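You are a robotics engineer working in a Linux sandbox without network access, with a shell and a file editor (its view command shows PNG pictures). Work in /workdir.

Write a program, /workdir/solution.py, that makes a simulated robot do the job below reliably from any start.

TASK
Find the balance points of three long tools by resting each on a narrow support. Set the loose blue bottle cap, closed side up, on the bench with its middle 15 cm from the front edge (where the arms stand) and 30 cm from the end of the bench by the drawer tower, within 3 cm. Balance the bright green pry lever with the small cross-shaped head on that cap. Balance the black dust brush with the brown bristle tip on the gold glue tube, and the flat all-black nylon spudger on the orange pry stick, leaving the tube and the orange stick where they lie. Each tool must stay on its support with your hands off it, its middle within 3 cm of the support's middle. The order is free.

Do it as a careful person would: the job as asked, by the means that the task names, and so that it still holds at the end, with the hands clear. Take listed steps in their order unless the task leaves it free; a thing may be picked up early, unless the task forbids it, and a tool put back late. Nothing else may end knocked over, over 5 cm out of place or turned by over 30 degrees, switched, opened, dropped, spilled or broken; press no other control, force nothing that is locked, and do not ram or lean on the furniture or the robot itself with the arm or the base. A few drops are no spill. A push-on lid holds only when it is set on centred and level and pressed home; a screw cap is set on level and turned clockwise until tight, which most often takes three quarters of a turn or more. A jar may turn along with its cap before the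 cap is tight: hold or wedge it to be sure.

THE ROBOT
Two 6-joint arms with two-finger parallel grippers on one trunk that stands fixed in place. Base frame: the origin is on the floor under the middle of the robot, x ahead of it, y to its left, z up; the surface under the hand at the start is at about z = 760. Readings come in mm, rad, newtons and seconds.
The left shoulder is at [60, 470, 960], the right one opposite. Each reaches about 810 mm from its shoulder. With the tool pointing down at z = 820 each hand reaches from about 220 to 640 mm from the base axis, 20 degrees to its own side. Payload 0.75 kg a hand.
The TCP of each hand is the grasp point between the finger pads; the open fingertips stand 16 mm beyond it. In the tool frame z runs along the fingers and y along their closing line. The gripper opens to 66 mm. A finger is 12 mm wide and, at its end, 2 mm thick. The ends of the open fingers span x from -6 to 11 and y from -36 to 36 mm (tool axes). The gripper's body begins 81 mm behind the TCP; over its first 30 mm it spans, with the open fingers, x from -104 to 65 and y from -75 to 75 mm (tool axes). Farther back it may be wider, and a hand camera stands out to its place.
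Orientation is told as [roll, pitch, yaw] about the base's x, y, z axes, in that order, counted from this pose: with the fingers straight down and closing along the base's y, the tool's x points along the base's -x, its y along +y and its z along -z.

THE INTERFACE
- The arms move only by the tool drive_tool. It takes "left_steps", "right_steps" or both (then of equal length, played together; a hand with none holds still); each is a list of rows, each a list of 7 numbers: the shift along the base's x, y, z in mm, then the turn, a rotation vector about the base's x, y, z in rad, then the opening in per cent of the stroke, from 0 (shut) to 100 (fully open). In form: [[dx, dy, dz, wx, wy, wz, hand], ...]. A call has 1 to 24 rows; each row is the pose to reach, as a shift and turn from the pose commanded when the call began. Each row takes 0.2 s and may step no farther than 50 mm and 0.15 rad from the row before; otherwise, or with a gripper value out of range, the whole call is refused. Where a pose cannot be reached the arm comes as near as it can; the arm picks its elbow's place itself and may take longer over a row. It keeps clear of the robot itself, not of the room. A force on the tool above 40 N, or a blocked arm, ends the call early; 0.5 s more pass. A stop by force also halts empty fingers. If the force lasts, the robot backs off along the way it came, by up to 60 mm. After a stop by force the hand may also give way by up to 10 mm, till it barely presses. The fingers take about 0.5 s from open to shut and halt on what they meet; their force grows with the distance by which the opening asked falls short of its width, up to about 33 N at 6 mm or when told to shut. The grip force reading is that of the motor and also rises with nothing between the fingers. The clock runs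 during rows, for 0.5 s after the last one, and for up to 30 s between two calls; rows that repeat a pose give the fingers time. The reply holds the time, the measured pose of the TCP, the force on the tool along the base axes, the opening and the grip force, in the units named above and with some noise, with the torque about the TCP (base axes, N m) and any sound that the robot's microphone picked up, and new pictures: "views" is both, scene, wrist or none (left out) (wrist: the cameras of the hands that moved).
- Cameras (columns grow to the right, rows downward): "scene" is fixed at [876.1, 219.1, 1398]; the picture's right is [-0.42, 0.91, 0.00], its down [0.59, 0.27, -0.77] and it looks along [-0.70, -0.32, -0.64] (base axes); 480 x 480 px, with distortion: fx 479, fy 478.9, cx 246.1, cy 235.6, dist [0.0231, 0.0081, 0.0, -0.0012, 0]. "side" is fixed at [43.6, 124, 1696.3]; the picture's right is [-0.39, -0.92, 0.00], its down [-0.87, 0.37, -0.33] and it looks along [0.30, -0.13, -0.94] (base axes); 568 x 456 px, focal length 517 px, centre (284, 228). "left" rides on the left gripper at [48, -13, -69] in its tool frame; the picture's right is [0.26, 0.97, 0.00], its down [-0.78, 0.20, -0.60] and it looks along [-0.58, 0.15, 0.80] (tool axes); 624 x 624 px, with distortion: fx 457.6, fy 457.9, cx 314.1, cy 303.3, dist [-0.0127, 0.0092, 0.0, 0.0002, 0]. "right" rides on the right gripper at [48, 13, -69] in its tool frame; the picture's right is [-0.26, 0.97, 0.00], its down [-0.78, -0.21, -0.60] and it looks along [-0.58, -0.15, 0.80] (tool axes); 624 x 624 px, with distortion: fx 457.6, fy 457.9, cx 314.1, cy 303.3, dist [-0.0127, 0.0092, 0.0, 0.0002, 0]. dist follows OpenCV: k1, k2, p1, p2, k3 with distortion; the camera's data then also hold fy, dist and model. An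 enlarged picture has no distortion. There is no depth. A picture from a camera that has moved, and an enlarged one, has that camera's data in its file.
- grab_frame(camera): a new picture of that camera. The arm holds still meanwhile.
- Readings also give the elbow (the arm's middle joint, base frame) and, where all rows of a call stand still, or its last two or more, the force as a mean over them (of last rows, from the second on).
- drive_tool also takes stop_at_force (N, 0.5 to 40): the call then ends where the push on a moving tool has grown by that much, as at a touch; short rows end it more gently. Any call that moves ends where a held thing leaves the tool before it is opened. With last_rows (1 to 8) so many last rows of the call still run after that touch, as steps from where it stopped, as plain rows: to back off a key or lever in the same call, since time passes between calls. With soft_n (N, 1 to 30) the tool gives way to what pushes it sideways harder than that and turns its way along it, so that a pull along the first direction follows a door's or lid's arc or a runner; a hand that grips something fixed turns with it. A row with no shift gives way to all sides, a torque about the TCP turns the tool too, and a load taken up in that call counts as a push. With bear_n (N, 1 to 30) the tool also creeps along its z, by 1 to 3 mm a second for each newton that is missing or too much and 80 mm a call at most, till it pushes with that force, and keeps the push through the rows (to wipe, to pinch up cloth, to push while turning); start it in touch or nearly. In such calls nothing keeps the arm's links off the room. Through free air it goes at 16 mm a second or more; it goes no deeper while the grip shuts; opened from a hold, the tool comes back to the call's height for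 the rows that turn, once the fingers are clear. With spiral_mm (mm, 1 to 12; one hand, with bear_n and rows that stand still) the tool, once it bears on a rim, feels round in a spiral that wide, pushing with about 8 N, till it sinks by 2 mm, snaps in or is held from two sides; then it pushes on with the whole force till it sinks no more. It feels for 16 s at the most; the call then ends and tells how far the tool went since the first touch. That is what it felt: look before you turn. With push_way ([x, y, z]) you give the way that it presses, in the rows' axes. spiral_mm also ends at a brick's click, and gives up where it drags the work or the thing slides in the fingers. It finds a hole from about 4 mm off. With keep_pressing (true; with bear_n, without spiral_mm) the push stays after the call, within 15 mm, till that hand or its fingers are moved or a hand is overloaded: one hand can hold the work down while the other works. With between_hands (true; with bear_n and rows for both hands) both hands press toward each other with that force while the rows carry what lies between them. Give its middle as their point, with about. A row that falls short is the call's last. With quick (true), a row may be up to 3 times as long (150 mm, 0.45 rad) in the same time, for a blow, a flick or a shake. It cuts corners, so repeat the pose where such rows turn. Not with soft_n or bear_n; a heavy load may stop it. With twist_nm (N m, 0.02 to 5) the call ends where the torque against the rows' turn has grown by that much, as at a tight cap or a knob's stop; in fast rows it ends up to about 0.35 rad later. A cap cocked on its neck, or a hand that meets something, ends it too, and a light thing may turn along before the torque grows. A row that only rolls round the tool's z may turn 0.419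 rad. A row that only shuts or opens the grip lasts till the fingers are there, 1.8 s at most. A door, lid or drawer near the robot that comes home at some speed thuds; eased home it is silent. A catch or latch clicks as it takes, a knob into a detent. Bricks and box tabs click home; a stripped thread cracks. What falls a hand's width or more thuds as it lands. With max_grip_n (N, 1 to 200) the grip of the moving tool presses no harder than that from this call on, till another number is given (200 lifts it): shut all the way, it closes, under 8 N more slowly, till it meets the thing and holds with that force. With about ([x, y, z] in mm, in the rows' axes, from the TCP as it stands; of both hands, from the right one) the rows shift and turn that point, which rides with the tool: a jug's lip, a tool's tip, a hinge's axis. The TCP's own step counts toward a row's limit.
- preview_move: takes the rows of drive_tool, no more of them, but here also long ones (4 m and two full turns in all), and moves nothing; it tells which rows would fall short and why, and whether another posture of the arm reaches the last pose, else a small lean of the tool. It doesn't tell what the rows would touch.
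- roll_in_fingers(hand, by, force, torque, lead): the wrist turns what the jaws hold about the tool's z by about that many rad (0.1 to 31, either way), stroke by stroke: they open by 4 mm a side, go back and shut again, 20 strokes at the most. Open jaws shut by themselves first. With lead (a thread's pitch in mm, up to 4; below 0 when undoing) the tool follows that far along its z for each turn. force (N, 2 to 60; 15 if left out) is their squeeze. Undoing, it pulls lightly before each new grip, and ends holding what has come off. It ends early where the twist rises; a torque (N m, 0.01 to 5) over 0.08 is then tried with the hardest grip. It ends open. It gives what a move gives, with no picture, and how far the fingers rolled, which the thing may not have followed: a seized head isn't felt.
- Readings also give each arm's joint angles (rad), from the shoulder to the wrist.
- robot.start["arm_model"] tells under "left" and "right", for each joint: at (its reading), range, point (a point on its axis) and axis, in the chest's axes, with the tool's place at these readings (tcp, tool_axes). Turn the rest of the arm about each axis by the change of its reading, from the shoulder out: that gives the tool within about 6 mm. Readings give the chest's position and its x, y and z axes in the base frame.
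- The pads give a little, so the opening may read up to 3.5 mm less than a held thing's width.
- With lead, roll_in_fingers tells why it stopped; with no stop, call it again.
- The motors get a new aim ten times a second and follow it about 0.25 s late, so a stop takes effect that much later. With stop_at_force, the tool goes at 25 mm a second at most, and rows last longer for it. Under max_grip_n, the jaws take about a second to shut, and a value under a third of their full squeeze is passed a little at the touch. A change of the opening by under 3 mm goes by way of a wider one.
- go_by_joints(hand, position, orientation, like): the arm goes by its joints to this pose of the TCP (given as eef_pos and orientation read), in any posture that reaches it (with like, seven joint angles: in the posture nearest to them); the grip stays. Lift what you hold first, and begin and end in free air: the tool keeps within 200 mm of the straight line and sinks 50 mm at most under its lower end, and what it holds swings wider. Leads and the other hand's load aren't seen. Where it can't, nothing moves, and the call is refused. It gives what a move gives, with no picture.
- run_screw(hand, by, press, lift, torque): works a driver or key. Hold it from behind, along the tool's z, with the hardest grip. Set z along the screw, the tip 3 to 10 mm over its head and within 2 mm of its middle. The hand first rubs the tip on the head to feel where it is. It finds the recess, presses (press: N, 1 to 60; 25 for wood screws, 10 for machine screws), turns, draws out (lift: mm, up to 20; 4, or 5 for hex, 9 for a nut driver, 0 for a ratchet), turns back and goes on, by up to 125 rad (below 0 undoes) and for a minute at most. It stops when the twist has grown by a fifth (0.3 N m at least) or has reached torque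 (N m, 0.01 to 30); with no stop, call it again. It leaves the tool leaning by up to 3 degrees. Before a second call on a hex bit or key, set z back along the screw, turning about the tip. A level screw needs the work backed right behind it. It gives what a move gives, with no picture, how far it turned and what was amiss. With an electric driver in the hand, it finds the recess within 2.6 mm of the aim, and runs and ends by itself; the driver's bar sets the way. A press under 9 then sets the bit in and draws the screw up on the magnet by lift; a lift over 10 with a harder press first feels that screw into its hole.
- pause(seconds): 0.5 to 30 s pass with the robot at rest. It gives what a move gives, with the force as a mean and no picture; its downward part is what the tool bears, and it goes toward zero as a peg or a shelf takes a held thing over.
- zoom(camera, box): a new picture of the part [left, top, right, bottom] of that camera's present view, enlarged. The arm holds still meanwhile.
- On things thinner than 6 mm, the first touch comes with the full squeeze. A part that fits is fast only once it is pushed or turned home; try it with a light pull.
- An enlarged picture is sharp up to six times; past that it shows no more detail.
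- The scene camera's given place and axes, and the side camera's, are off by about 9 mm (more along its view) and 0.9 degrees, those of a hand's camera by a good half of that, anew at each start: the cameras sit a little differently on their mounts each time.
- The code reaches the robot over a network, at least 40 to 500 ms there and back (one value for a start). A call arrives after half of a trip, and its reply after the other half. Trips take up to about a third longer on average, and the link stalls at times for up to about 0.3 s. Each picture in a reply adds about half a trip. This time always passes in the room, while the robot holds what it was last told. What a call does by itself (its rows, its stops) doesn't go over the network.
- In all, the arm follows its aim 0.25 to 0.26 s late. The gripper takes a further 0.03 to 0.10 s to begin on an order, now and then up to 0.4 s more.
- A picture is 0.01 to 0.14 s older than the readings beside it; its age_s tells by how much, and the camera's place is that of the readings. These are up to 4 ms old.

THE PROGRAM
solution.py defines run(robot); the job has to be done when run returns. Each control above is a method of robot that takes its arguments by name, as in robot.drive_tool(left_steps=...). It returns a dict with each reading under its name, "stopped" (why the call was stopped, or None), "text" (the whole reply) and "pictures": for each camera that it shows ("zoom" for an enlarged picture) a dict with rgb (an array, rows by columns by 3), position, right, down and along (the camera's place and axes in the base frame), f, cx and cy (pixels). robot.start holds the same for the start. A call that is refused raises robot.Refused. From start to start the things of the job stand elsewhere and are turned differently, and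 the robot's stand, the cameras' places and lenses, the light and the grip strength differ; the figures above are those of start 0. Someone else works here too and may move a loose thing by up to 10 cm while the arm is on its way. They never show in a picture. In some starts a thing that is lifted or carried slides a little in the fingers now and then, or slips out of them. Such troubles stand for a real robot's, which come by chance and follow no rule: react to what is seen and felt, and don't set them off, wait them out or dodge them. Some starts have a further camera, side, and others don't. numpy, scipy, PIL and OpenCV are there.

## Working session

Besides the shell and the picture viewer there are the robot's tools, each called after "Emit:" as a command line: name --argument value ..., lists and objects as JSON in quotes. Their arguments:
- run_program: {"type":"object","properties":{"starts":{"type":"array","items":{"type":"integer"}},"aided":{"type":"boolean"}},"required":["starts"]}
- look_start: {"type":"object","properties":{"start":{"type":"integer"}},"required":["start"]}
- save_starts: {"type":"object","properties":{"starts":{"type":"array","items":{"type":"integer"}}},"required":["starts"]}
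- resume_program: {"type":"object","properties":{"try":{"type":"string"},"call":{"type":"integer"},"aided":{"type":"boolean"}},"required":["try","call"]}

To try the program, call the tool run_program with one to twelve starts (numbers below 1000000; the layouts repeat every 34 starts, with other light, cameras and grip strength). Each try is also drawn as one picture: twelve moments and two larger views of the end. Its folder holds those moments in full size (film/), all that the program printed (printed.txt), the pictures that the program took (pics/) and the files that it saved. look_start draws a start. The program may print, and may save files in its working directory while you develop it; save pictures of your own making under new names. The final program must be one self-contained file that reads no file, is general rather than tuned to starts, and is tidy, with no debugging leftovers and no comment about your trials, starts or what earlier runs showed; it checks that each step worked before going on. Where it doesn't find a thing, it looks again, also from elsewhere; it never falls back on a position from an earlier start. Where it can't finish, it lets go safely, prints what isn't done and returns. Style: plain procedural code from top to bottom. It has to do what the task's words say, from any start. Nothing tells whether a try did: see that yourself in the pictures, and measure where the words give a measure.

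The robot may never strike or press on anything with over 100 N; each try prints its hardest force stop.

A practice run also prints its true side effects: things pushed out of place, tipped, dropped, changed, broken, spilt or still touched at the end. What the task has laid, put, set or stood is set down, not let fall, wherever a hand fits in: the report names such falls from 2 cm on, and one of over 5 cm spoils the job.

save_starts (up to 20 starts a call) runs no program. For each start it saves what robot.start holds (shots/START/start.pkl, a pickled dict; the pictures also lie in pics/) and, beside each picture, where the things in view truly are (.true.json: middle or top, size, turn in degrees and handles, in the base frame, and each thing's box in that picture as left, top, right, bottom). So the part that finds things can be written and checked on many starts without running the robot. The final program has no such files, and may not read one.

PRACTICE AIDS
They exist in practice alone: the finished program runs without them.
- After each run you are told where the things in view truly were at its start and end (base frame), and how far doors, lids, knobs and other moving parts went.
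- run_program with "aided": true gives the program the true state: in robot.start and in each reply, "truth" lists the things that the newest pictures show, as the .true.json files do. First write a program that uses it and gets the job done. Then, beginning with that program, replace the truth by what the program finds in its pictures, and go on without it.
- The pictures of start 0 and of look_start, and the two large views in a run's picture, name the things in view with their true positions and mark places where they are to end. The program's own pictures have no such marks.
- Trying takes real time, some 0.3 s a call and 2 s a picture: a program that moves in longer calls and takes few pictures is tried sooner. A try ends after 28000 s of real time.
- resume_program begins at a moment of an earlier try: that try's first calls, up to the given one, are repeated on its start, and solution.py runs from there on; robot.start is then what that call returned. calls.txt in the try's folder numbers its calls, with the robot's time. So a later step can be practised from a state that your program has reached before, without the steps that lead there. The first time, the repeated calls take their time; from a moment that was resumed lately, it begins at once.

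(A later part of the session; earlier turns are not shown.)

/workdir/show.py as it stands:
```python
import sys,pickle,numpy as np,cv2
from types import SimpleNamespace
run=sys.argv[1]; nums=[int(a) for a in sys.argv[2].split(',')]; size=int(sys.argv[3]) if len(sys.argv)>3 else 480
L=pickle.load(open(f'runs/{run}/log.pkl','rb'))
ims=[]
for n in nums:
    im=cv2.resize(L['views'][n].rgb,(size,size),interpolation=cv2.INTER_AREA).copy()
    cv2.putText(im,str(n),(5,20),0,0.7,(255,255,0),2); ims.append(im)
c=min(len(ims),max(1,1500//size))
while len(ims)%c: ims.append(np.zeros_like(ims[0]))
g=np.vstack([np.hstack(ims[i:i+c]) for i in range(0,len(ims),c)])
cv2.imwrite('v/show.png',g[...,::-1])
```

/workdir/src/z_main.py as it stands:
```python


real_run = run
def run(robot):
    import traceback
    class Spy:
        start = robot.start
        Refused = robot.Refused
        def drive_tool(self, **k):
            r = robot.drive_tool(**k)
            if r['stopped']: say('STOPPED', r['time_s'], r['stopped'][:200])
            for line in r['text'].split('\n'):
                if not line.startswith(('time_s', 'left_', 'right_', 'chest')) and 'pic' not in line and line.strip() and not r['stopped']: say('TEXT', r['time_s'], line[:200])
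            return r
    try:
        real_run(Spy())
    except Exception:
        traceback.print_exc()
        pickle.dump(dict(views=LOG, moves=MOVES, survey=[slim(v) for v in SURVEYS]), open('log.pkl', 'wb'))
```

```bash
cd /workdir && cat > brief.sh <<'EOF'
#!/bin/bash
# one line per start: events worth knowing
for d in runs/$1_*; do echo "== $d lost=$(grep -c LOST $d/trace.txt) grips=$(grep -c '^grip' $d/trace.txt) $(grep '^grip' $d/trace.txt | awk '{printf "%s:%s ", substr($2,1,2), $3}')"; grep -E "TROUBLE|STOPPED|NUDGE|TEXT|calibrated False" $d/trace.txt | cut -c1-200 | uniq -c; grep "^balanced" $d/trace.txt | tail -3 | sed 's/balanced? //' | tr '\n' ';'; echo; done
EOF
chmod +x brief.sh; ./brief.sh 021; grep -n "" runs/021_start103/trace.txt | sed -n '/plan lever/,$p' | head -14 | cut -c1-170
```

```text
== runs/021_start102 lost=0 grips=5 br:5.8 br:7.1 sp:6.1 ca:30.9 le:5.8 
      1 TEXT 2.6 right joints allow a turn about the tool's z of: [2.618, -3.316]
      1 TEXT 5.8 left joints allow a turn about the tool's z of: [3.142, -2.793]
      1 TEXT 8.0 left joints allow a turn about the tool's z of: [3.491, -2.443]
      1 TEXT 10.2 left joints allow a turn about the tool's z of: [3.665, -2.269]
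      1 TEXT 12.4 left joints allow a turn about the tool's z of: [3.84, -2.094]
      1 TEXT 15.0 left joints allow a turn about the tool's z of: [3.491, -2.443]
      1 TEXT 18.2 left joints allow a turn about the tool's z of: [3.316, -2.618]
      1 TEXT 20.8 right joints allow a turn about the tool's z of: [2.967, -2.967]
      1 TEXT 23.0 right joints allow a turn about the tool's z of: [2.618, -3.316]
      1 TEXT 25.2 right joints allow a turn about the tool's z of: [2.443, -3.491]
      1 TEXT 27.4 right joints allow a turn about the tool's z of: [2.269, -3.84]
      1 TEXT 30.0 right joints allow a turn about the tool's z of: [2.443, -3.491]
      1 TEXT 52.3 right joints allow a turn about the tool's z of: [2.618, -3.316]
      1 TEXT 55.7 left joints allow a turn about the tool's z of: [4.189, -1.92]
      1 TEXT 57.9 left joints allow a turn about the tool's z of: [4.189, -1.745]
      1 TEXT 63.1 left joints allow a turn about the tool's z of: [3.316, -2.793]
      1 TEXT 67.1 right joints allow a turn about the tool's z of: [1.745, -4.189]
      1 TEXT 69.3 right joints allow a turn about the tool's z of: [1.92, -4.014]
      1 TEXT 74.3 right joints allow a turn about the tool's z of: [1.745, -4.363]
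      1 TEXT 76.4 right joints allow a turn about the tool's z of: [1.571, -4.363]
      1 TEXT 78.8 right joints allow a turn about the tool's z of: [1.571, -4.363]
      1 TEXT 81.4 right joints allow a turn about the tool's z of: [1.571, -4.363]
      1 TEXT 83.3 right joints allow a turn about the tool's z of: [1.571, -4.363]
      1 TEXT 85.2 right joints allow a turn about the tool's z of: [1.571, -4.363]
      1 TEXT 87.6 right joints allow a turn about the tool's z of: [1.571, -4.363]
      1 TEXT 90.0 right joints allow a turn about the tool's z of: [1.571, -4.363]
      1 TEXT 94.5 right joints allow a turn about the tool's z of: [1.222, -4.887]
      1 TEXT 97.0 right joints allow a turn about the tool's z of: [1.222, -4.887]
      1 TEXT 99.5 right joints allow a turn about the tool's z of: [1.222, -4.887]
      1 TEXT 101.2 right joints allow a turn about the tool's z of: [1.222, -4.887]
      1 TEXT 103.2 right joints allow a turn about the tool's z of: [1.222, -4.887]
      1 TEXT 105.3 right joints allow a turn about the tool's z of: [1.222, -4.887]
      1 TEXT 107.5 right joints allow a turn about the tool's z of: [1.222, -4.712]
      1 TEXT 109.6 right joints allow a turn about the tool's z of: [1.396, -4.712]
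      1 TEXT 111.7 right joints allow a turn about the tool's z of: [1.571, -4.363]
      1 TEXT 113.9 right joints allow a turn about the tool's z of: [1.571, -4.363]
      1 TEXT 118.2 right joints allow a turn about the tool's z of: [1.745, -4.189]
      1 TEXT 120.3 right joints allow a turn about the tool's z of: [1.745, -4.189]
      1 TEXT 122.7 right joints allow a turn about the tool's z of: [1.745, -4.189]
      1 TEXT 124.4 right joints allow a turn about the tool's z of: [1.745, -4.189]
      1 TEXT 126.6 right joints allow a turn about the tool's z of: [1.745, -4.189]
      1 TEXT 128.5 right joints allow a turn about the tool's z of: [1.745, -4.189]
      1 TEXT 130.4 right joints allow a turn about the tool's z of: [1.745, -4.189]
      1 TEXT 132.7 right joints allow a turn about the tool's z of: [1.745, -4.189]
      1 TEXT 135.7 right joints allow a turn about the tool's z of: [1.92, -4.014]
      1 TEXT 138.0 right joints allow a turn about the tool's z of: [2.094, -4.014]
      1 TEXT 140.3 right joints allow a turn about the tool's z of: [2.094, -4.014]
      1 TEXT 142.0 right joints allow a turn about the tool's z of: [2.094, -4.014]
      1 TEXT 143.8 right joints allow a turn about the tool's z of: [2.094, -4.014]
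      1 TEXT 145.8 right joints allow a turn about the tool's z of: [2.094, -4.014]
      1 TEXT 146.7 right joints allow a turn about the tool's z of: [2.094, -4.014]
      1 TEXT 148.5 right joints allow a turn about the tool's z of: [2.094, -4.014]
      1 TEXT 149.5 right joints allow a turn about the tool's z of: [2.094, -4.014]
      1 TEXT 151.7 right joints allow a turn about the tool's z of: [1.92, -4.014]
      1 TEXT 153.6 right joints allow a turn about the tool's z of: [1.92, -4.014]
      1 TEXT 156.5 right joints allow a turn about the tool's z of: [2.269, -3.665]
      1 TEXT 158.8 right joints allow a turn about the tool's z of: [2.443, -3.665]
      1 TEXT 164.7 right joints allow a turn about the tool's z of: [2.618, -3.316]
      1 TEXT 167.9 left joints allow a turn about the tool's z of: [4.014, -1.92]
      1 TEXT 170.1 left joints allow a turn about the tool's z of: [4.189, -1.92]
      1 TEXT 176.4 left joints allow a turn about the tool's z of: [3.84, -2.269]
      1 TEXT 178.6 left joints allow a turn about the tool's z of: [3.665, -2.443]
      1 TEXT 181.5 left joints allow a turn about the tool's z of: [3.84, -2.094]
      1 TEXT 183.6 left joints allow a turn about the tool's z of: [3.84, -2.094]
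      1 TEXT 186.0 left joints allow a turn about the tool's z of: [3.84, -2.094]
      1 TEXT 188.5 left joints allow a turn about the tool's z of: [3.84, -2.094]
      1 TEXT 190.9 left joints allow a turn about the tool's z of: [3.84, -2.094]
      1 TEXT 192.8 left joints allow a turn about the tool's z of: [3.84, -2.094]
      1 TEXT 196.2 left joints allow a turn about the tool's z of: [4.014, -1.92]
      1 TEXT 198.1 left joints allow a turn about the tool's z of: [4.014, -1.92]
      1 TEXT 200.4 left joints allow a turn about the tool's z of: [4.014, -1.92]
      1 TEXT 202.2 left joints allow a turn about the tool's z of: [4.014, -1.92]
      1 TEXT 203.5 left joints allow a turn about the tool's z of: [4.014, -1.92]
      1 TEXT 205.7 left joints allow a turn about the tool's z of: [4.014, -1.92]
      1 TEXT 207.7 left joints allow a turn about the tool's z of: [4.014, -1.92]
      1 TEXT 210.0 left joints allow a turn about the tool's z of: [4.014, -1.92]
      1 TEXT 212.2 left joints allow a turn about the tool's z of: [4.014, -2.094]
      1 TEXT 216.5 left joints allow a turn about the tool's z of: [3.316, -2.793]
      1 TEXT 219.9 right joints allow a turn about the tool's z of: [2.269, -3.665]
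      1 TEXT 222.2 right joints allow a turn about the tool's z of: [2.094, -3.84]
      1 TEXT 224.8 right joints allow a turn about the tool's z of: [2.269, -3.665]
      1 TEXT 226.9 right joints allow a turn about the tool's z of: [2.269, -3.665]
      1 TEXT 229.2 right joints allow a turn about the tool's z of: [2.269, -3.665]
      1 TEXT 232.3 right joints allow a turn about the tool's z of: [2.269, -3.665]
      1 TEXT 234.4 right joints allow a turn about the tool's z of: [2.269, -3.665]
      1 TEXT 237.0 right joints allow a turn about the tool's z of: [2.269, -3.665]
      1 TEXT 240.1 right joints allow a turn about the tool's z of: [2.094, -3.84]
      1 TEXT 242.9 right joints allow a turn about the tool's z of: [2.094, -3.84]
      1 TEXT 245.2 right joints allow a turn about the tool's z of: [2.094, -3.84]
      1 TEXT 247.1 right joints allow a turn about the tool's z of: [2.094, -3.84]
      1 TEXT 248.8 right joints allow a turn about the tool's z of: [2.094, -3.84]
      1 TEXT 251.0 right joints allow a turn about the tool's z of: [2.094, -3.84]
      1 TEXT 252.9 right joints allow a turn about the tool's z of: [2.094, -3.84]
      1 TEXT 254.8 right joints allow a turn about the tool's z of: [2.094, -3.84]
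      1 TEXT 257.0 right joints allow a turn about the tool's z of: [2.094, -4.014]
      1 TEXT 260.4 right joints allow a turn about the tool's z of: [2.618, -3.491]
      1 TEXT 262.6 right joints allow a turn about the tool's z of: [2.793, -3.316]
      1 TEXT 266.0 right joints allow a turn about the tool's z of: [2.618, -3.491]
      1 TEXT 268.2 right joints allow a turn about the tool's z of: [2.443, -3.665]
      1 TEXT 272.2 right joints allow a turn about the tool's z of: [2.618, -3.316]
      1 TEXT 274.4 right joints allow a turn about the tool's z of: [2.618, -3.316]
      1 TEXT 276.7 right joints allow a turn about the tool's z of: [2.618, -3.316]
      1 TEXT 279.0 right joints allow a turn about the tool's z of: [2.618, -3.316]
      1 TEXT 281.2 right joints allow a turn about the tool's z of: [2.618, -3.316]
      1 TEXT 283.6 right joints allow a turn about the tool's z of: [2.618, -3.316]
      1 TEXT 287.9 right joints allow a turn about the tool's z of: [2.094, -4.014]
      1 TEXT 289.8 right joints allow a turn about the tool's z of: [2.094, -4.014]
      1 TEXT 292.1 right joints allow a turn about the tool's z of: [2.094, -4.014]
      1 TEXT 293.8 right joints allow a turn about the tool's z of: [2.094, -4.014]
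      1 TEXT 295.6 right joints allow a turn about the tool's z of: [2.094, -4.014]
      1 TEXT 297.8 right joints allow a turn about the tool's z of: [2.094, -4.014]
      1 TEXT 299.8 right joints allow a turn about the tool's z of: [2.094, -4.014]
      1 TEXT 301.7 right joints allow a turn about the tool's z of: [2.094, -3.84]
      1 TEXT 303.8 right joints allow a turn about the tool's z of: [2.094, -4.014]
      1 TEXT 307.1 right joints allow a turn about the tool's z of: [2.443, -3.665]
      1 TEXT 309.3 right joints allow a turn about the tool's z of: [2.269, -3.665]
      1 TEXT 315.5 right joints allow a turn about the tool's z of: [2.618, -3.316]
      1 TEXT 318.5 left joints allow a turn about the tool's z of: [4.014, -2.094]
      1 TEXT 320.7 left joints allow a turn about the tool's z of: [4.014, -1.92]
      1 TEXT 325.6 left joints allow a turn about the tool's z of: [3.316, -2.793]
      1 TEXT 328.7 right joints allow a turn about the tool's z of: [2.269, -3.665]
      1 TEXT 331.0 right joints allow a turn about the tool's z of: [2.094, -3.84]
      1 TEXT 333.2 right joints allow a turn about the tool's z of: [2.094, -4.014]
      1 TEXT 335.4 right joints allow a turn about the tool's z of: [2.094, -3.84]
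      1 TEXT 339.5 right joints allow a turn about the tool's z of: [2.618, -3.316]
brush apart 17.4 lift 9.6 tilt -0.9 gap -11.5;spudger apart 7.2 lift 3.0 tilt -0.3 gap -5.1;lever apart 11.1 lift 15.7 tilt -0.9 gap -15.2;
== runs/021_start103 lost=0 grips=13 br:6.0 br:7.0 sp:6.0 ca:31.0 le:17.5 le:18.0 le:17.5 le:15.5 le:18.0 le:14.8 le:15.8 le:5.8 le:6.0 
      1 TEXT 2.7 right joints allow a turn about the tool's z of: [2.618, -3.316]
      1 TEXT 6.5 left joints allow a turn about the tool's z of: [3.142, -2.793]
      1 TEXT 9.1 left joints allow a turn about the tool's z of: [3.491, -2.443]
      1 TEXT 11.6 left joints allow a turn about the tool's z of: [3.665, -2.269]
      1 TEXT 14.2 left joints allow a turn about the tool's z of: [3.84, -2.094]
      1 TEXT 17.1 left joints allow a turn about the tool's z of: [3.491, -2.443]
      1 TEXT 20.7 left joints allow a turn about the tool's z of: [3.316, -2.618]
      1 TEXT 23.5 right joints allow a turn about the tool's z of: [2.967, -2.967]
      1 TEXT 26.0 right joints allow a turn about the tool's z of: [2.618, -3.316]
      1 TEXT 28.5 right joints allow a turn about the tool's z of: [2.443, -3.491]
      1 TEXT 31.2 right joints allow a turn about the tool's z of: [2.269, -3.84]
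      1 TEXT 34.2 right joints allow a turn about the tool's z of: [2.443, -3.491]
      1 TEXT 56.7 right joints allow a turn about the tool's z of: [2.269, -3.665]
      1 TEXT 59.2 right joints allow a turn about the tool's z of: [2.094, -3.84]
      1 TEXT 64.0 right joints allow a turn about the tool's z of: [2.094, -3.84]
      1 TEXT 66.6 right joints allow a turn about the tool's z of: [1.92, -4.014]
      1 TEXT 70.9 right joints allow a turn about the tool's z of: [2.094, -4.014]
      1 TEXT 73.3 right joints allow a turn about the tool's z of: [2.094, -4.014]
      1 TEXT 76.0 right joints allow a turn about the tool's z of: [2.094, -4.014]
      1 TEXT 78.6 right joints allow a turn about the tool's z of: [2.094, -4.014]
      1 TEXT 81.3 right joints allow a turn about the tool's z of: [2.094, -4.014]
      1 TEXT 84.0 right joints allow a turn about the tool's z of: [2.094, -4.014]
      1 TEXT 86.6 right joints allow a turn about the tool's z of: [2.094, -4.014]
      1 TEXT 90.9 right joints allow a turn about the tool's z of: [1.396, -4.538]
      1 TEXT 94.0 right joints allow a turn about the tool's z of: [1.396, -4.712]
      1 TEXT 96.2 right joints allow a turn about the tool's z of: [1.396, -4.712]
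      1 TEXT 98.5 right joints allow a turn about the tool's z of: [1.396, -4.712]
      1 TEXT 101.0 right joints allow a turn about the tool's z of: [1.396, -4.712]
      1 TEXT 103.5 right joints allow a turn about the tool's z of: [1.396, -4.712]
      1 TEXT 105.8 right joints allow a turn about the tool's z of: [1.396, -4.712]
      1 TEXT 108.2 right joints allow a turn about the tool's z of: [1.396, -4.538]
      1 TEXT 111.3 right joints allow a turn about the tool's z of: [2.094, -4.014]
      1 TEXT 113.8 right joints allow a turn about the tool's z of: [2.094, -3.84]
      1 TEXT 119.0 right joints allow a turn about the tool's z of: [1.92, -4.189]
      1 TEXT 121.4 right joints allow a turn about the tool's z of: [1.92, -4.014]
      1 TEXT 124.1 right joints allow a turn about the tool's z of: [1.92, -4.014]
      1 TEXT 127.0 right joints allow a turn about the tool's z of: [1.92, -4.014]
      1 TEXT 129.0 right joints allow a turn about the tool's z of: [1.92, -4.014]
      1 TEXT 131.6 right joints allow a turn about the tool's z of: [1.92, -4.014]
      1 TEXT 134.7 right joints allow a turn about the tool's z of: [2.269, -3.84]
      1 TEXT 137.2 right joints allow a turn about the tool's z of: [2.269, -3.84]
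      1 TEXT 139.6 right joints allow a turn about the tool's z of: [2.269, -3.84]
      1 TEXT 141.6 right joints allow a turn about the tool's z of: [2.269, -3.84]
      1 TEXT 142.8 right joints allow a turn about the tool's z of: [2.269, -3.84]
      1 TEXT 144.0 right joints allow a turn about the tool's z of: [2.269, -3.84]
      1 TEXT 145.3 right joints allow a turn about the tool's z of: [2.269, -3.84]
      1 TEXT 147.8 right joints allow a turn about the tool's z of: [2.269, -3.84]
      1 TEXT 150.0 right joints allow a turn about the tool's z of: [2.094, -3.84]
      1 TEXT 153.2 right joints allow a turn about the tool's z of: [2.094, -4.014]
      1 TEXT 155.7 right joints allow a turn about the tool's z of: [2.094, -3.84]
      1 TEXT 161.8 right joints allow a turn about the tool's z of: [2.793, -3.316]
      1 TEXT 165.2 left joints allow a turn about the tool's z of: [4.189, -1.745]
< truncated lines 181-748 >
... [2.094, -3.84]
      1 TEXT 286.0 right joints allow a turn about the tool's z of: [2.269, -3.84]
      1 TEXT 288.6 right joints allow a turn about the tool's z of: [2.094, -3.84]
      1 TEXT 291.1 right joints allow a turn about the tool's z of: [2.269, -3.665]
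      1 TEXT 294.0 right joints allow a turn about the tool's z of: [2.094, -3.84]
      1 TEXT 296.6 right joints allow a turn about the tool's z of: [2.269, -3.665]
      1 TEXT 300.3 right joints allow a turn about the tool's z of: [2.269, -3.84]
      1 TEXT 302.9 right joints allow a turn about the tool's z of: [2.094, -3.84]
      1 TEXT 306.5 right joints allow a turn about the tool's z of: [2.094, -3.84]
      1 TEXT 308.9 right joints allow a turn about the tool's z of: [2.094, -3.84]
      1 TEXT 311.6 right joints allow a turn about the tool's z of: [2.094, -3.84]
      1 TEXT 313.7 right joints allow a turn about the tool's z of: [2.094, -3.84]
      1 TEXT 316.4 right joints allow a turn about the tool's z of: [2.094, -3.84]
      1 TEXT 318.6 right joints allow a turn about the tool's z of: [2.094, -3.84]
      1 TEXT 320.9 right joints allow a turn about the tool's z of: [2.094, -3.84]
      1 TEXT 323.4 right joints allow a turn about the tool's z of: [2.094, -3.84]
      1 TEXT 326.0 right joints allow a turn about the tool's z of: [2.094, -3.84]
      1 TEXT 330.1 right joints allow a turn about the tool's z of: [1.396, -4.538]
      1 TEXT 332.4 right joints allow a turn about the tool's z of: [1.396, -4.538]
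      1 TEXT 335.1 right joints allow a turn about the tool's z of: [1.396, -4.538]
      1 TEXT 337.3 right joints allow a turn about the tool's z of: [1.396, -4.538]
      1 TEXT 339.7 right joints allow a turn about the tool's z of: [1.396, -4.538]
      1 TEXT 341.9 right joints allow a turn about the tool's z of: [1.396, -4.538]
      1 TEXT 344.5 right joints allow a turn about the tool's z of: [1.396, -4.712]
      1 TEXT 347.1 right joints allow a turn about the tool's z of: [1.396, -4.712]
      1 TEXT 351.7 right joints allow a turn about the tool's z of: [2.618, -3.316]
      1 TEXT 355.8 left joints allow a turn about the tool's z of: [3.491, -2.443]
      1 TEXT 358.3 left joints allow a turn about the tool's z of: [3.665, -2.269]
      1 TEXT 364.4 left joints allow a turn about the tool's z of: [4.014, -2.094]
      1 TEXT 366.9 left joints allow a turn about the tool's z of: [3.665, -2.269]
      1 TEXT 371.3 left joints allow a turn about the tool's z of: [3.316, -2.618]
      1 TEXT 375.3 right joints allow a turn about the tool's z of: [1.92, -4.014]
      1 TEXT 378.0 right joints allow a turn about the tool's z of: [1.92, -4.014]
      1 TEXT 381.1 right joints allow a turn about the tool's z of: [1.396, -4.712]
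      1 TEXT 383.7 right joints allow a turn about the tool's z of: [1.396, -4.712]
      1 TEXT 388.6 right joints allow a turn about the tool's z of: [2.793, -3.316]
brush apart 20.7 lift 9.6 tilt 0.3 gap -11.5;spudger apart 6.4 lift 3.0 tilt -0.1 gap -4.2;lever apart 10.9 lift 15.8 tilt -1.1 gap -15.7;
== runs/021_start126 lost=0 grips=5 br:6.0 br:7.2 sp:6.3 ca:30.6 le:6.3 
      1 TEXT 2.7 right joints allow a turn about the tool's z of: [2.618, -3.316]
      1 TEXT 6.6 left joints allow a turn about the tool's z of: [3.142, -2.793]
      1 TEXT 9.0 left joints allow a turn about the tool's z of: [3.491, -2.443]
      1 TEXT 11.5 left joints allow a turn about the tool's z of: [3.665, -2.269]
      1 TEXT 13.9 left joints allow a turn about the tool's z of: [3.84, -2.094]
      1 TEXT 16.9 left joints allow a turn about the tool's z of: [3.491, -2.443]
      1 TEXT 20.4 left joints allow a turn about the tool's z of: [3.316, -2.618]
      1 TEXT 23.2 right joints allow a turn about the tool's z of: [2.967, -2.967]
      1 TEXT 25.6 right joints allow a turn about the tool's z of: [2.618, -3.316]
      1 TEXT 28.0 right joints allow a turn about the tool's z of: [2.443, -3.491]
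      1 TEXT 30.4 right joints allow a turn about the tool's z of: [2.269, -3.84]
      1 TEXT 33.3 right joints allow a turn about the tool's z of: [2.443, -3.491]
      1 TEXT 55.9 right joints allow a turn about the tool's z of: [2.618, -3.491]
      1 TEXT 59.6 left joints allow a turn about the tool's z of: [4.189, -1.745]
      1 TEXT 62.0 left joints allow a turn about the tool's z of: [4.189, -1.745]
      1 TEXT 67.5 left joints allow a turn about the tool's z of: [3.316, -2.618]
      1 TEXT 71.4 right joints allow a turn about the tool's z of: [2.094, -4.014]
      1 TEXT 74.0 right joints allow a turn about the tool's z of: [2.269, -3.84]
      1 TEXT 79.3 right joints allow a turn about the tool's z of: [1.571, -4.363]
      1 TEXT 81.7 right joints allow a turn about the tool's z of: [1.571, -4.363]
      1 TEXT 84.2 right joints allow a turn about the tool's z of: [1.571, -4.363]
      1 TEXT 86.2 right joints allow a turn about the tool's z of: [1.571, -4.363]
      1 TEXT 88.3 right joints allow a turn about the tool's z of: [1.571, -4.363]
      1 TEXT 90.4 right joints allow a turn about the tool's z of: [1.571, -4.363]
      1 TEXT 92.5 right joints allow a turn about the tool's z of: [1.571, -4.363]
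      1 TEXT 94.7 right joints allow a turn about the tool's z of: [1.571, -4.363]
      1 TEXT 97.2 right joints allow a turn about the tool's z of: [1.571, -4.363]
      1 TEXT 101.7 right joints allow a turn about the tool's z of: [1.047, -4.887]
      1 TEXT 104.5 right joints allow a turn about the tool's z of: [1.047, -5.061]
      1 TEXT 106.8 right joints allow a turn about the tool's z of: [1.047, -5.061]
      1 TEXT 108.3 right joints allow a turn about the tool's z of: [1.047, -5.061]
      1 TEXT 110.7 right joints allow a turn about the tool's z of: [1.047, -4.887]
      1 TEXT 112.9 right joints allow a turn about the tool's z of: [1.222, -4.887]
      1 TEXT 115.8 right joints allow a turn about the tool's z of: [1.92, -4.014]
      1 TEXT 118.2 right joints allow a turn about the tool's z of: [1.92, -4.014]
      1 TEXT 123.4 right joints allow a turn about the tool's z of: [1.745, -4.189]
      1 TEXT 125.8 right joints allow a turn about the tool's z of: [1.745, -4.189]
      1 TEXT 128.4 right joints allow a turn about the tool's z of: [1.745, -4.189]
      1 TEXT 131.1 right joints allow a turn about the tool's z of: [1.745, -4.189]
      1 TEXT 133.2 right joints allow a turn about the tool's z of: [1.745, -4.189]
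      1 TEXT 135.3 right joints allow a turn about the tool's z of: [1.745, -4.189]
      1 TEXT 137.4 right joints allow a turn about the tool's z of: [1.745, -4.189]
      1 TEXT 139.9 right joints allow a turn about the tool's z of: [1.745, -4.189]
      1 TEXT 142.9 right joints allow a turn about the tool's z of: [1.92, -4.014]
      1 TEXT 145.3 right joints allow a turn about the tool's z of: [1.92, -4.014]
      1 TEXT 147.8 right joints allow a turn about the tool's z of: [1.92, -4.014]
      1 TEXT 149.6 right joints allow a turn about the tool's z of: [1.92, -4.014]
      1 TEXT 150.7 right joints allow a turn about the tool's z of: [1.92, -4.014]
      1 TEXT 151.8 right joints allow a turn about the tool's z of: [1.92, -4.014]
      1 TEXT 153.1 right joints allow a turn about the tool's z of: [1.92, -4.014]
      1 TEXT 155.4 right joints allow a turn about the tool's z of: [1.92, -4.014]
      1 TEXT 157.5 right joints allow a turn about the tool's z of: [1.92, -4.014]
      1 TEXT 160.0 right joints allow a turn about the tool's z of: [1.745, -4.189]
      1 TEXT 162.5 right joints allow a turn about the tool's z of: [1.745, -4.189]
      1 TEXT 169.1 right joints allow a turn about the tool's z of: [2.618, -3.316]
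      1 TEXT 172.0 left joints allow a turn about the tool's z of: [4.014, -2.094]
      1 TEXT 174.4 left joints allow a turn about the tool's z of: [4.014, -1.92]
      1 TEXT 179.8 left joints allow a turn about the tool's z of: [2.793, -3.316]
      1 TEXT 182.2 left joints allow a turn about the tool's z of: [2.443, -3.491]
      1 TEXT 187.0 left joints allow a turn about the tool's z of: [3.84, -2.269]
      1 TEXT 189.3 left joints allow a turn about the tool's z of: [3.84, -2.269]
      1 TEXT 191.9 left joints allow a turn about the tool's z of: [3.84, -2.269]
      1 TEXT 194.1 left joints allow a turn about the tool's z of: [3.84, -2.269]
      1 TEXT 196.4 left joints allow a turn about the tool's z of: [3.84, -2.269]
      1 TEXT 198.8 left joints allow a turn about the tool's z of: [3.84, -2.269]
      1 TEXT 200.9 left joints allow a turn about the tool's z of: [3.84, -2.269]
      1 TEXT 204.3 left joints allow a turn about the tool's z of: [4.189, -1.92]
      1 TEXT 206.4 left joints allow a turn about the tool's z of: [4.189, -1.92]
      1 TEXT 209.0 left joints allow a turn about the tool's z of: [4.189, -1.92]
      1 TEXT 210.9 left joints allow a turn about the tool's z of: [4.189, -1.92]
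      1 TEXT 212.4 left joints allow a turn about the tool's z of: [4.189, -1.92]
      1 TEXT 214.8 left joints allow a turn about the tool's z of: [4.189, -1.92]
      1 TEXT 216.9 left joints allow a turn about the tool's z of: [4.014, -1.92]
      1 TEXT 219.3 left joints allow a turn about the tool's z of: [4.189, -1.92]
      1 TEXT 221.7 left joints allow a turn about the tool's z of: [4.189, -1.92]
      1 TEXT 225.8 left joints allow a turn about the tool's z of: [3.316, -2.618]
      1 TEXT 229.2 right joints allow a turn about the tool's z of: [2.618, -3.491]
      1 TEXT 231.6 right joints allow a turn about the tool's z of: [2.443, -3.491]
      1 TEXT 236.7 right joints allow a turn about the tool's z of: [3.491, -2.443]
      1 TEXT 238.9 right joints allow a turn about the tool's z of: [3.491, -2.443]
      1 TEXT 241.2 right joints allow a turn about the tool's z of: [3.491, -2.443]
      1 TEXT 244.3 right joints allow a turn about the tool's z of: [3.491, -2.443]
      1 TEXT 246.9 right joints allow a turn about the tool's z of: [3.491, -2.443]
      1 TEXT 249.6 right joints allow a turn about the tool's z of: [3.491, -2.443]
      1 TEXT 253.1 right joints allow a turn about the tool's z of: [3.491, -2.443]
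      1 TEXT 256.0 right joints allow a turn about the tool's z of: [3.491, -2.443]
      1 TEXT 258.7 right joints allow a turn about the tool's z of: [3.491, -2.443]
      1 TEXT 260.2 right joints allow a turn about the tool's z of: [3.491, -2.443]
      1 TEXT 262.5 right joints allow a turn about the tool's z of: [3.491, -2.443]
      1 TEXT 264.6 right joints allow a turn about the tool's z of: [3.491, -2.443]
      1 TEXT 269.2 right joints allow a turn about the tool's z of: [2.269, -3.665]
      1 TEXT 271.6 right joints allow a turn about the tool's z of: [2.094, -3.84]
      1 TEXT 274.2 right joints allow a turn about the tool's z of: [2.269, -3.665]
      1 TEXT 276.6 right joints allow a turn about the tool's z of: [2.443, -3.491]
      1 TEXT 280.1 right joints allow a turn about the tool's z of: [2.269, -3.84]
      1 TEXT 282.5 right joints allow a turn about the tool's z of: [2.094, -3.84]
      1 TEXT 286.0 right joints allow a turn about the tool's z of: [2.443, -3.665]
      1 TEXT 288.3 right joints allow a turn about the tool's z of: [2.443, -3.665]
      1 TEXT 290.9 right joints allow a turn about the tool's z of: [2.443, -3.665]
      1 TEXT 293.4 right joints allow a turn about the tool's z of: [2.443, -3.665]
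      1 TEXT 295.6 right joints allow a turn about the tool's z of: [2.443, -3.665]
      1 TEXT 297.7 right joints allow a turn about the tool's z of: [2.443, -3.665]
      1 TEXT 300.3 right joints allow a turn about the tool's z of: [2.443, -3.665]
      1 TEXT 302.8 right joints allow a turn about the tool's z of: [2.443, -3.665]
      1 TEXT 306.5 right joints allow a turn about the tool's z of: [2.269, -3.665]
      1 TEXT 308.7 right joints allow a turn about the tool's z of: [2.269, -3.665]
      1 TEXT 311.4 right joints allow a turn about the tool's z of: [2.269, -3.665]
      1 TEXT 313.0 right joints allow a turn about the tool's z of: [2.269, -3.665]
      1 TEXT 315.3 right joints allow a turn about the tool's z of: [2.269, -3.665]
      1 TEXT 317.3 right joints allow a turn about the tool's z of: [2.269, -3.665]
      1 TEXT 319.8 right joints allow a turn about the tool's z of: [2.094, -3.84]
      1 TEXT 322.3 right joints allow a turn about the tool's z of: [1.92, -4.014]
      1 TEXT 326.0 right joints allow a turn about the tool's z of: [2.094, -3.84]
      1 TEXT 328.5 right joints allow a turn about the tool's z of: [1.92, -4.014]
      1 TEXT 335.7 right joints allow a turn about the tool's z of: [2.618, -3.316]
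      1 TEXT 338.4 left joints allow a turn about the tool's z of: [4.189, -1.92]
      1 TEXT 340.9 left joints allow a turn about the tool's z of: [4.189, -1.745]
      1 TEXT 345.8 left joints allow a turn about the tool's z of: [3.316, -2.618]
      1 TEXT 349.1 right joints allow a turn about the tool's z of: [2.269, -3.665]
      1 TEXT 351.6 right joints allow a turn about the tool's z of: [2.094, -3.84]
      1 TEXT 354.1 right joints allow a turn about the tool's z of: [1.92, -4.014]
      1 TEXT 356.5 right joints allow a turn about the tool's z of: [2.094, -3.84]
      1 TEXT 360.6 right joints allow a turn about the tool's z of: [2.618, -3.316]
brush apart 18.6 lift 9.6 tilt -0.9 gap -11.6;spudger apart 6.8 lift 3.0 tilt -0.0 gap -4.5;lever apart 11.0 lift 15.7 tilt -0.6 gap -15.7;
199:plan lever 0.47 right [390.4, -324.6, 760.0] [0.01 0.   0.  ] hold [-30.0, 0.0, -2.5] end [364.1, -198.6, 778.6] [0.06 0.   0.  ]
200:plan lever 0.47 right [390.4, -324.6, 760.0] [0.01 0.   0.  ] hold [-30.0, 0.0, -2.5] end [364.1, -198.6, 778.6] [0.06 0.   0.  ]
201:TEXT 290.2 right joints allow a turn about the tool's z of: [2.618, -3.316]
202:TEXT 293.1 right joints allow a turn about the tool's z of: [2.618, -3.316]
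203: see 54 right ok aim [390.4, -324.6, 45.0] err [-0.2, 1.2, 0.3] [0.1, 0.8, 1.3] shift [0.7, 2.0, -0.6] [-1.5, -1.4, 0.6] w 18.5 F [8.0, 3.1, 2.0]
204:  still lever 0.58 [0.0, 0.1, 0.0]
205:TEXT 295.8 right joints allow a turn about the tool's z of: [2.618, -3.316]
206: see 55 right ok aim [390.4, -324.6, 11.0] err [0.4, 3.4, 1.1] [0.5, 0.4, 0.3] shift [0.4, 2.7, -0.8] [-1.4, -1.0, 0.9] w 18.5 F [7.1, 5.0, 1.5]
207:  still lever 0.55 [0.0, 0.3, 0.0]
208:TEXT 297.9 right joints allow a turn about the tool's z of: [2.618, -3.316]
209:TEXT 300.4 right joints allow a turn about the tool's z of: [2.618, -3.316]
210: see 56 right ok aim [390.4, -324.6, -0.5] err [0.3, 1.9, 2.2] [0.6, -0.1, -0.0] shift [0.1, 2.9, -0.6] [-1.3, -1.0, 0.9] w 18.5 F [1.4, 1.1, 1.5]
211:TEXT 302.6 right joints allow a turn about the tool's z of: [2.618, -3.316]
212: see 57 right ok aim [390.4, -324.6, -1.0] err [0.8, 1.8, 2.1] [0.6, -0.2, 0.0] shift [0.2, 2.9, -0.7] [-1.3, -0.9, 1.0] w 18.5 F [-2.4, -1.9, 2.0]
```

```bash
cd /workdir && sed -i "s/and 'pic' not in line/and 'pic' not in line and 'joints allow' not in line/" src/z_main.py && sed -i '/joints allow/d' runs/021_*/trace.txt && ./brief.sh 021 | cut -c1-220; grep -B7 -A12 "cap isn't" runs/021_start103/trace.txt | cut -c1-150; cat runs/021_*/trace.txt | grep "still" | awk '{print $2,$3}' | sort -k1,1 -k2,2n | awk '{a[$1]=a[$1]" "$2} END{for(k in a) print k, substr(a[k],1,60)}'; cat runs/021_*/trace.txt | grep -E "^(close|rough)" | awk '{print $1"-"$2,$3}' | sort -k1,1 -k2,2n | awk '{a[$1]=a[$1]" "$2} END{for(k in a) print k, substr(a[k],1,40)}' | sort
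```

```text
== runs/021_start102 lost=0 grips=5 br:5.8 br:7.1 sp:6.1 ca:30.9 le:5.8 
brush apart 17.4 lift 9.6 tilt -0.9 gap -11.5;spudger apart 7.2 lift 3.0 tilt -0.3 gap -5.1;lever apart 11.1 lift 15.7 tilt -0.9 gap -15.2;
== runs/021_start103 lost=0 grips=13 br:6.0 br:7.0 sp:6.0 ca:31.0 le:17.5 le:18.0 le:17.5 le:15.5 le:18.0 le:14.8 le:15.8 le:5.8 le:6.0 
      7 TROUBLE the jaws missed the lever
      1 TROUBLE the cap isn't where it was
spudger apart 7.1 lift 3.0 tilt -0.1 gap -5.3;lever apart 148.5 lift 0.0 tilt 0.0 gap 100.3;lever apart 12.3 lift 16.0 tilt 0.5 gap -15.1;
== runs/021_start105 lost=0 grips=5 br:5.8 br:6.6 sp:5.6 ca:30.6 le:6.2 
brush apart 19.2 lift 9.6 tilt -0.9 gap -11.9;spudger apart 8.3 lift 3.0 tilt -0.1 gap -4.2;lever apart 11.0 lift 15.6 tilt -1.1 gap -15.8;
== runs/021_start109 lost=0 grips=5 br:6.5 br:7.1 sp:6.1 ca:30.6 le:5.8 
brush apart 18.9 lift 9.6 tilt -1.1 gap -12.1;spudger apart 8.5 lift 3.0 tilt 0.2 gap -4.2;lever apart 11.7 lift 15.9 tilt -1.1 gap -15.4;
== runs/021_start110 lost=0 grips=5 br:5.9 br:7.0 sp:5.9 ca:30.5 le:6.2 
brush apart 20.7 lift 9.6 tilt 0.3 gap -11.5;spudger apart 6.4 lift 3.0 tilt -0.1 gap -4.2;lever apart 10.9 lift 15.8 tilt -1.1 gap -15.7;
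== runs/021_start126 lost=0 grips=5 br:6.0 br:7.2 sp:6.3 ca:30.6 le:6.3 
brush apart 18.6 lift 9.6 tilt -0.9 gap -11.6;spudger apart 6.8 lift 3.0 tilt -0.0 gap -4.5;lever apart 11.0 lift 15.7 tilt -0.6 gap -15.7;
 see 123 right ok aim [398.3, -338.3, 11.0] err [0.9, 0.4, -0.2] [0.3, 0.3, 0.6] shift [0.5, 2.2, -0.5] [-1.3, -1.3, 0.9] w 18.8 F [8.1, 2.2, 1.1]
  still lever 0.66 [0.0, -0.2, 0.0]
 see 124 right ok aim [398.3, -338.3, -0.5] err [0.4, 0.4, 0.9] [0.4, 0.2, 0.5] shift [0.3, 2.7, -0.3] [-1.2, -0.9, 1.0] w 18.8 F [-0.9, 0.0, 3.6]
grip lever 5.8 [398.3, -338.4, 760.4]
 see 125 right ok aim [398.3, -338.4, 29.4] err [0.4, -0.5, 0.7] [-0.2, -0.3, 0.0] shift [0.7, 2.2, -0.3] [-1.4, -1.4, 0.8] w 5.8 F [-1.3, -0.2, -8.1]
 see 126 right ok aim [334.5, -202.4, 29.4] err [-1.2, -0.2, -0.1] [0.5, -0.1, -0.2] shift [0.1, 2.8, -0.7] [-0.8, -1.8, 0.6] w 5.8 F [-3.8, -2.5, 1.2
  still cap 0.00 [-2.4, -2.2, 0.0]
TROUBLE the cap isn't where it was
 see 127 right ok aim [333.3, -202.6, 29.3] err [0.4, 0.1, 0.2] [0.1, -0.0, 0.0] shift [0.1, 2.8, -0.7] [-0.8, -1.8, 0.6] w 5.8 F [-1.8, -0.9, -2.8]
 see 128 right ok aim [398.3, -338.4, 29.4] err [0.3, -2.1, 0.8] [-0.7, 0.4, 0.5] shift [0.8, 1.9, -0.1] [-1.4, -1.4, 0.8] w 5.8 F [-10.5, -4.5, -0.8]
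 see 129 right ok aim [398.3, -338.4, 4.4] err [0.8, 1.1, 1.6] [0.3, 0.0, 0.6] shift [0.4, 2.4, -0.4] [-1.4, -1.3, 1.0] w 5.8 F [-5.2, -1.6, 2.8]
 see 130 right ok aim [398.3, -338.4, 0.1] err [-0.4, 0.5, 0.8] [0.4, 0.2, 0.3] shift [0.6, 2.3, -0.5] [-1.1, -1.1, 1.1] w 5.8 F [-4.6, -1.9, 1.1]
 see 131 right ok aim [398.3, -338.4, 0.1] err [-0.2, 0.2, 0.7] [0.3, 0.3, 0.5] shift [0.6, 2.4, -0.6] [-1.1, -1.1, 1.1] w 5.8 F [0.6, 1.0, 2.7]
release lever off [-0.1, 0.4, 0.2] slope -0.2 hand [0.13 0.01 0.01]
 see 132 right ok aim [427.8, -363.4, 152.0] err [1.2, -3.5, -1.5] [-1.7, -0.5, -1.6] shift [1.0, -0.1, -1.0] [-2.6, -1.5, -0.2] w 65.5 F [-8.1, -2.1,
 see 133 right ok aim [416.8, -280.1, 152.0] err [-1.7, 1.8, -0.1] [0.3, -0.3, -0.2] shift [1.0, 0.2, -1.9] [-2.3, -1.9, -0.2] w 65.5 F [-14.8, -6.7, 
close lever 0.60 ([421.4, -335.3, 3.4], 7.1, 'tilt', -0.1)
 see 134 right ok aim [327.7, -276.9, 120.1] err [-0.2, 1.6, 1.6] [0.9, -0.1, 0.6] shift [1.6, 1.7, -0.8] [-1.4, -1.9, 0.3] w 65.5 F [11.8, 6.9, 0.1]
 see 135 right ok aim [338.6, -193.6, 120.1] err [-0.7, -0.3, 2.1] [0.2, -0.4, -0.1] shift [1.0, 2.8, -1.3] [-1.1, -2.1, 0.1] w 65.5 F [-9.5, -9.9, -1
close cap 0.39 ([364.3, -198.3, 8.1], 161.1, 'tilt', 0.0)
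cap  0.00 0.34 0.42 0.43 0.45 0.45 0.45 0.46 0.46 0.46 0.46 0.47
spudger  0.41 0.43 0.45 0.46 0.47 0.49 0.67 0.69 0.70 0.72 0.74 0.81
tube  0.23 0.24 0.25 0.26 0.27 0.28
lever  0.47 0.51 0.52 0.53 0.53 0.54 0.55 0.58 0.58 0.58 0.58 0.59
brush  0.24 0.30 0.34 0.39 0.40 0.41 0.42 0.43 0.44 0.44 0.44 0.45
stick  0.54 0.58 0.60 0.61 0.62 0.67
close-brush  0.28 0.33 0.34 0.34 0.35 0.35 0.36 0.36
close-cap  0.20 0.22 0.25 0.26 0.28 0.28 0.30 0.31
close-lever  0.38 0.39 0.39 0.40 0.40 0.42 0.46 0.47
close-spudger  0.35 0.36 0.40 0.58 0.58 0.59 0.60 0.60
close-stick  0.24 0.26 0.28 0.29 0.39 0.41 0.43 0.44
close-tube  0.09 0.09 0.13 0.14 0.14 0.16 0.16 0.17
rough-brush  0.19 0.19 0.31 0.35 0.35 0.39
rough-cap  0.24 0.28 0.28 0.29 0.29 0.29
rough-lever  0.41 0.44 0.44 0.45 0.48 0.51
rough-spudger  0.19 0.20 0.36 0.54 0.69 0.74
rough-stick  0.31 0.33 0.57 0.58 0.65 0.67
rough-tube  0.09 0.17 0.25 0.26 0.27 0.29
```

```bash
cd /workdir && grep -H -B2 -E "close tube 0.(09|1[0-3])" runs/021_*/trace.txt | grep -v " see" | cut -c1-140; grep -H "close tube" runs/021_*/trace.txt | awk 'NR%3==1' | cut -c1-110; python show.py 021_start103 126,142 400
```

```text
runs/021_start103/trace.txt-close brush 0.37 ([386.8, -107.7, 13.6], -28.1, 'tilt', -1.5)
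runs/021_start103/trace.txt:close tube 0.09 ([393.5, -90.5, 9.0], 89.9, 'tilt', 0.0)
--
runs/021_start103/trace.txt-close brush 0.38 ([386.7, -107.7, 13.5], -28.1, 'tilt', -1.6)
runs/021_start103/trace.txt:close tube 0.13 ([392.7, -90.6, 9.0], 88.4, 'tilt', 0.0)
--
runs/021_start103/trace.txt-close brush 0.38 ([387.0, -107.8, 13.6], -28.1, 'tilt', -1.4)
runs/021_start103/trace.txt:close tube 0.09 ([390.3, -90.5, 9.0], 85.3, 'tilt', 0.0)
runs/021_start102/trace.txt:close tube 0.23 ([393.4, -42.0, 9.0], 89.6, 'tilt', 0.0)
runs/021_start103/trace.txt:close tube 0.24 ([393.3, -91.0, 9.0], 89.9, 'tilt', 0.0)
runs/021_start103/trace.txt:close tube 0.09 ([390.3, -90.5, 9.0], 85.3, 'tilt', 0.0)
runs/021_start105/trace.txt:close tube 0.19 ([444.9, -36.5, 9.0], 90.2, 'tilt', 0.0)
runs/021_start109/trace.txt:close tube 0.16 ([396.2, -93.9, 9.0], 89.7, 'tilt', 0.0)
runs/021_start110/trace.txt:close tube 0.14 ([445.9, 61.9, 9.0], 89.7, 'tilt', 0.0)
runs/021_start126/trace.txt:close tube 0.19 ([443.3, -45.4, 9.0], 89.7, 'tilt', 0.0)
```

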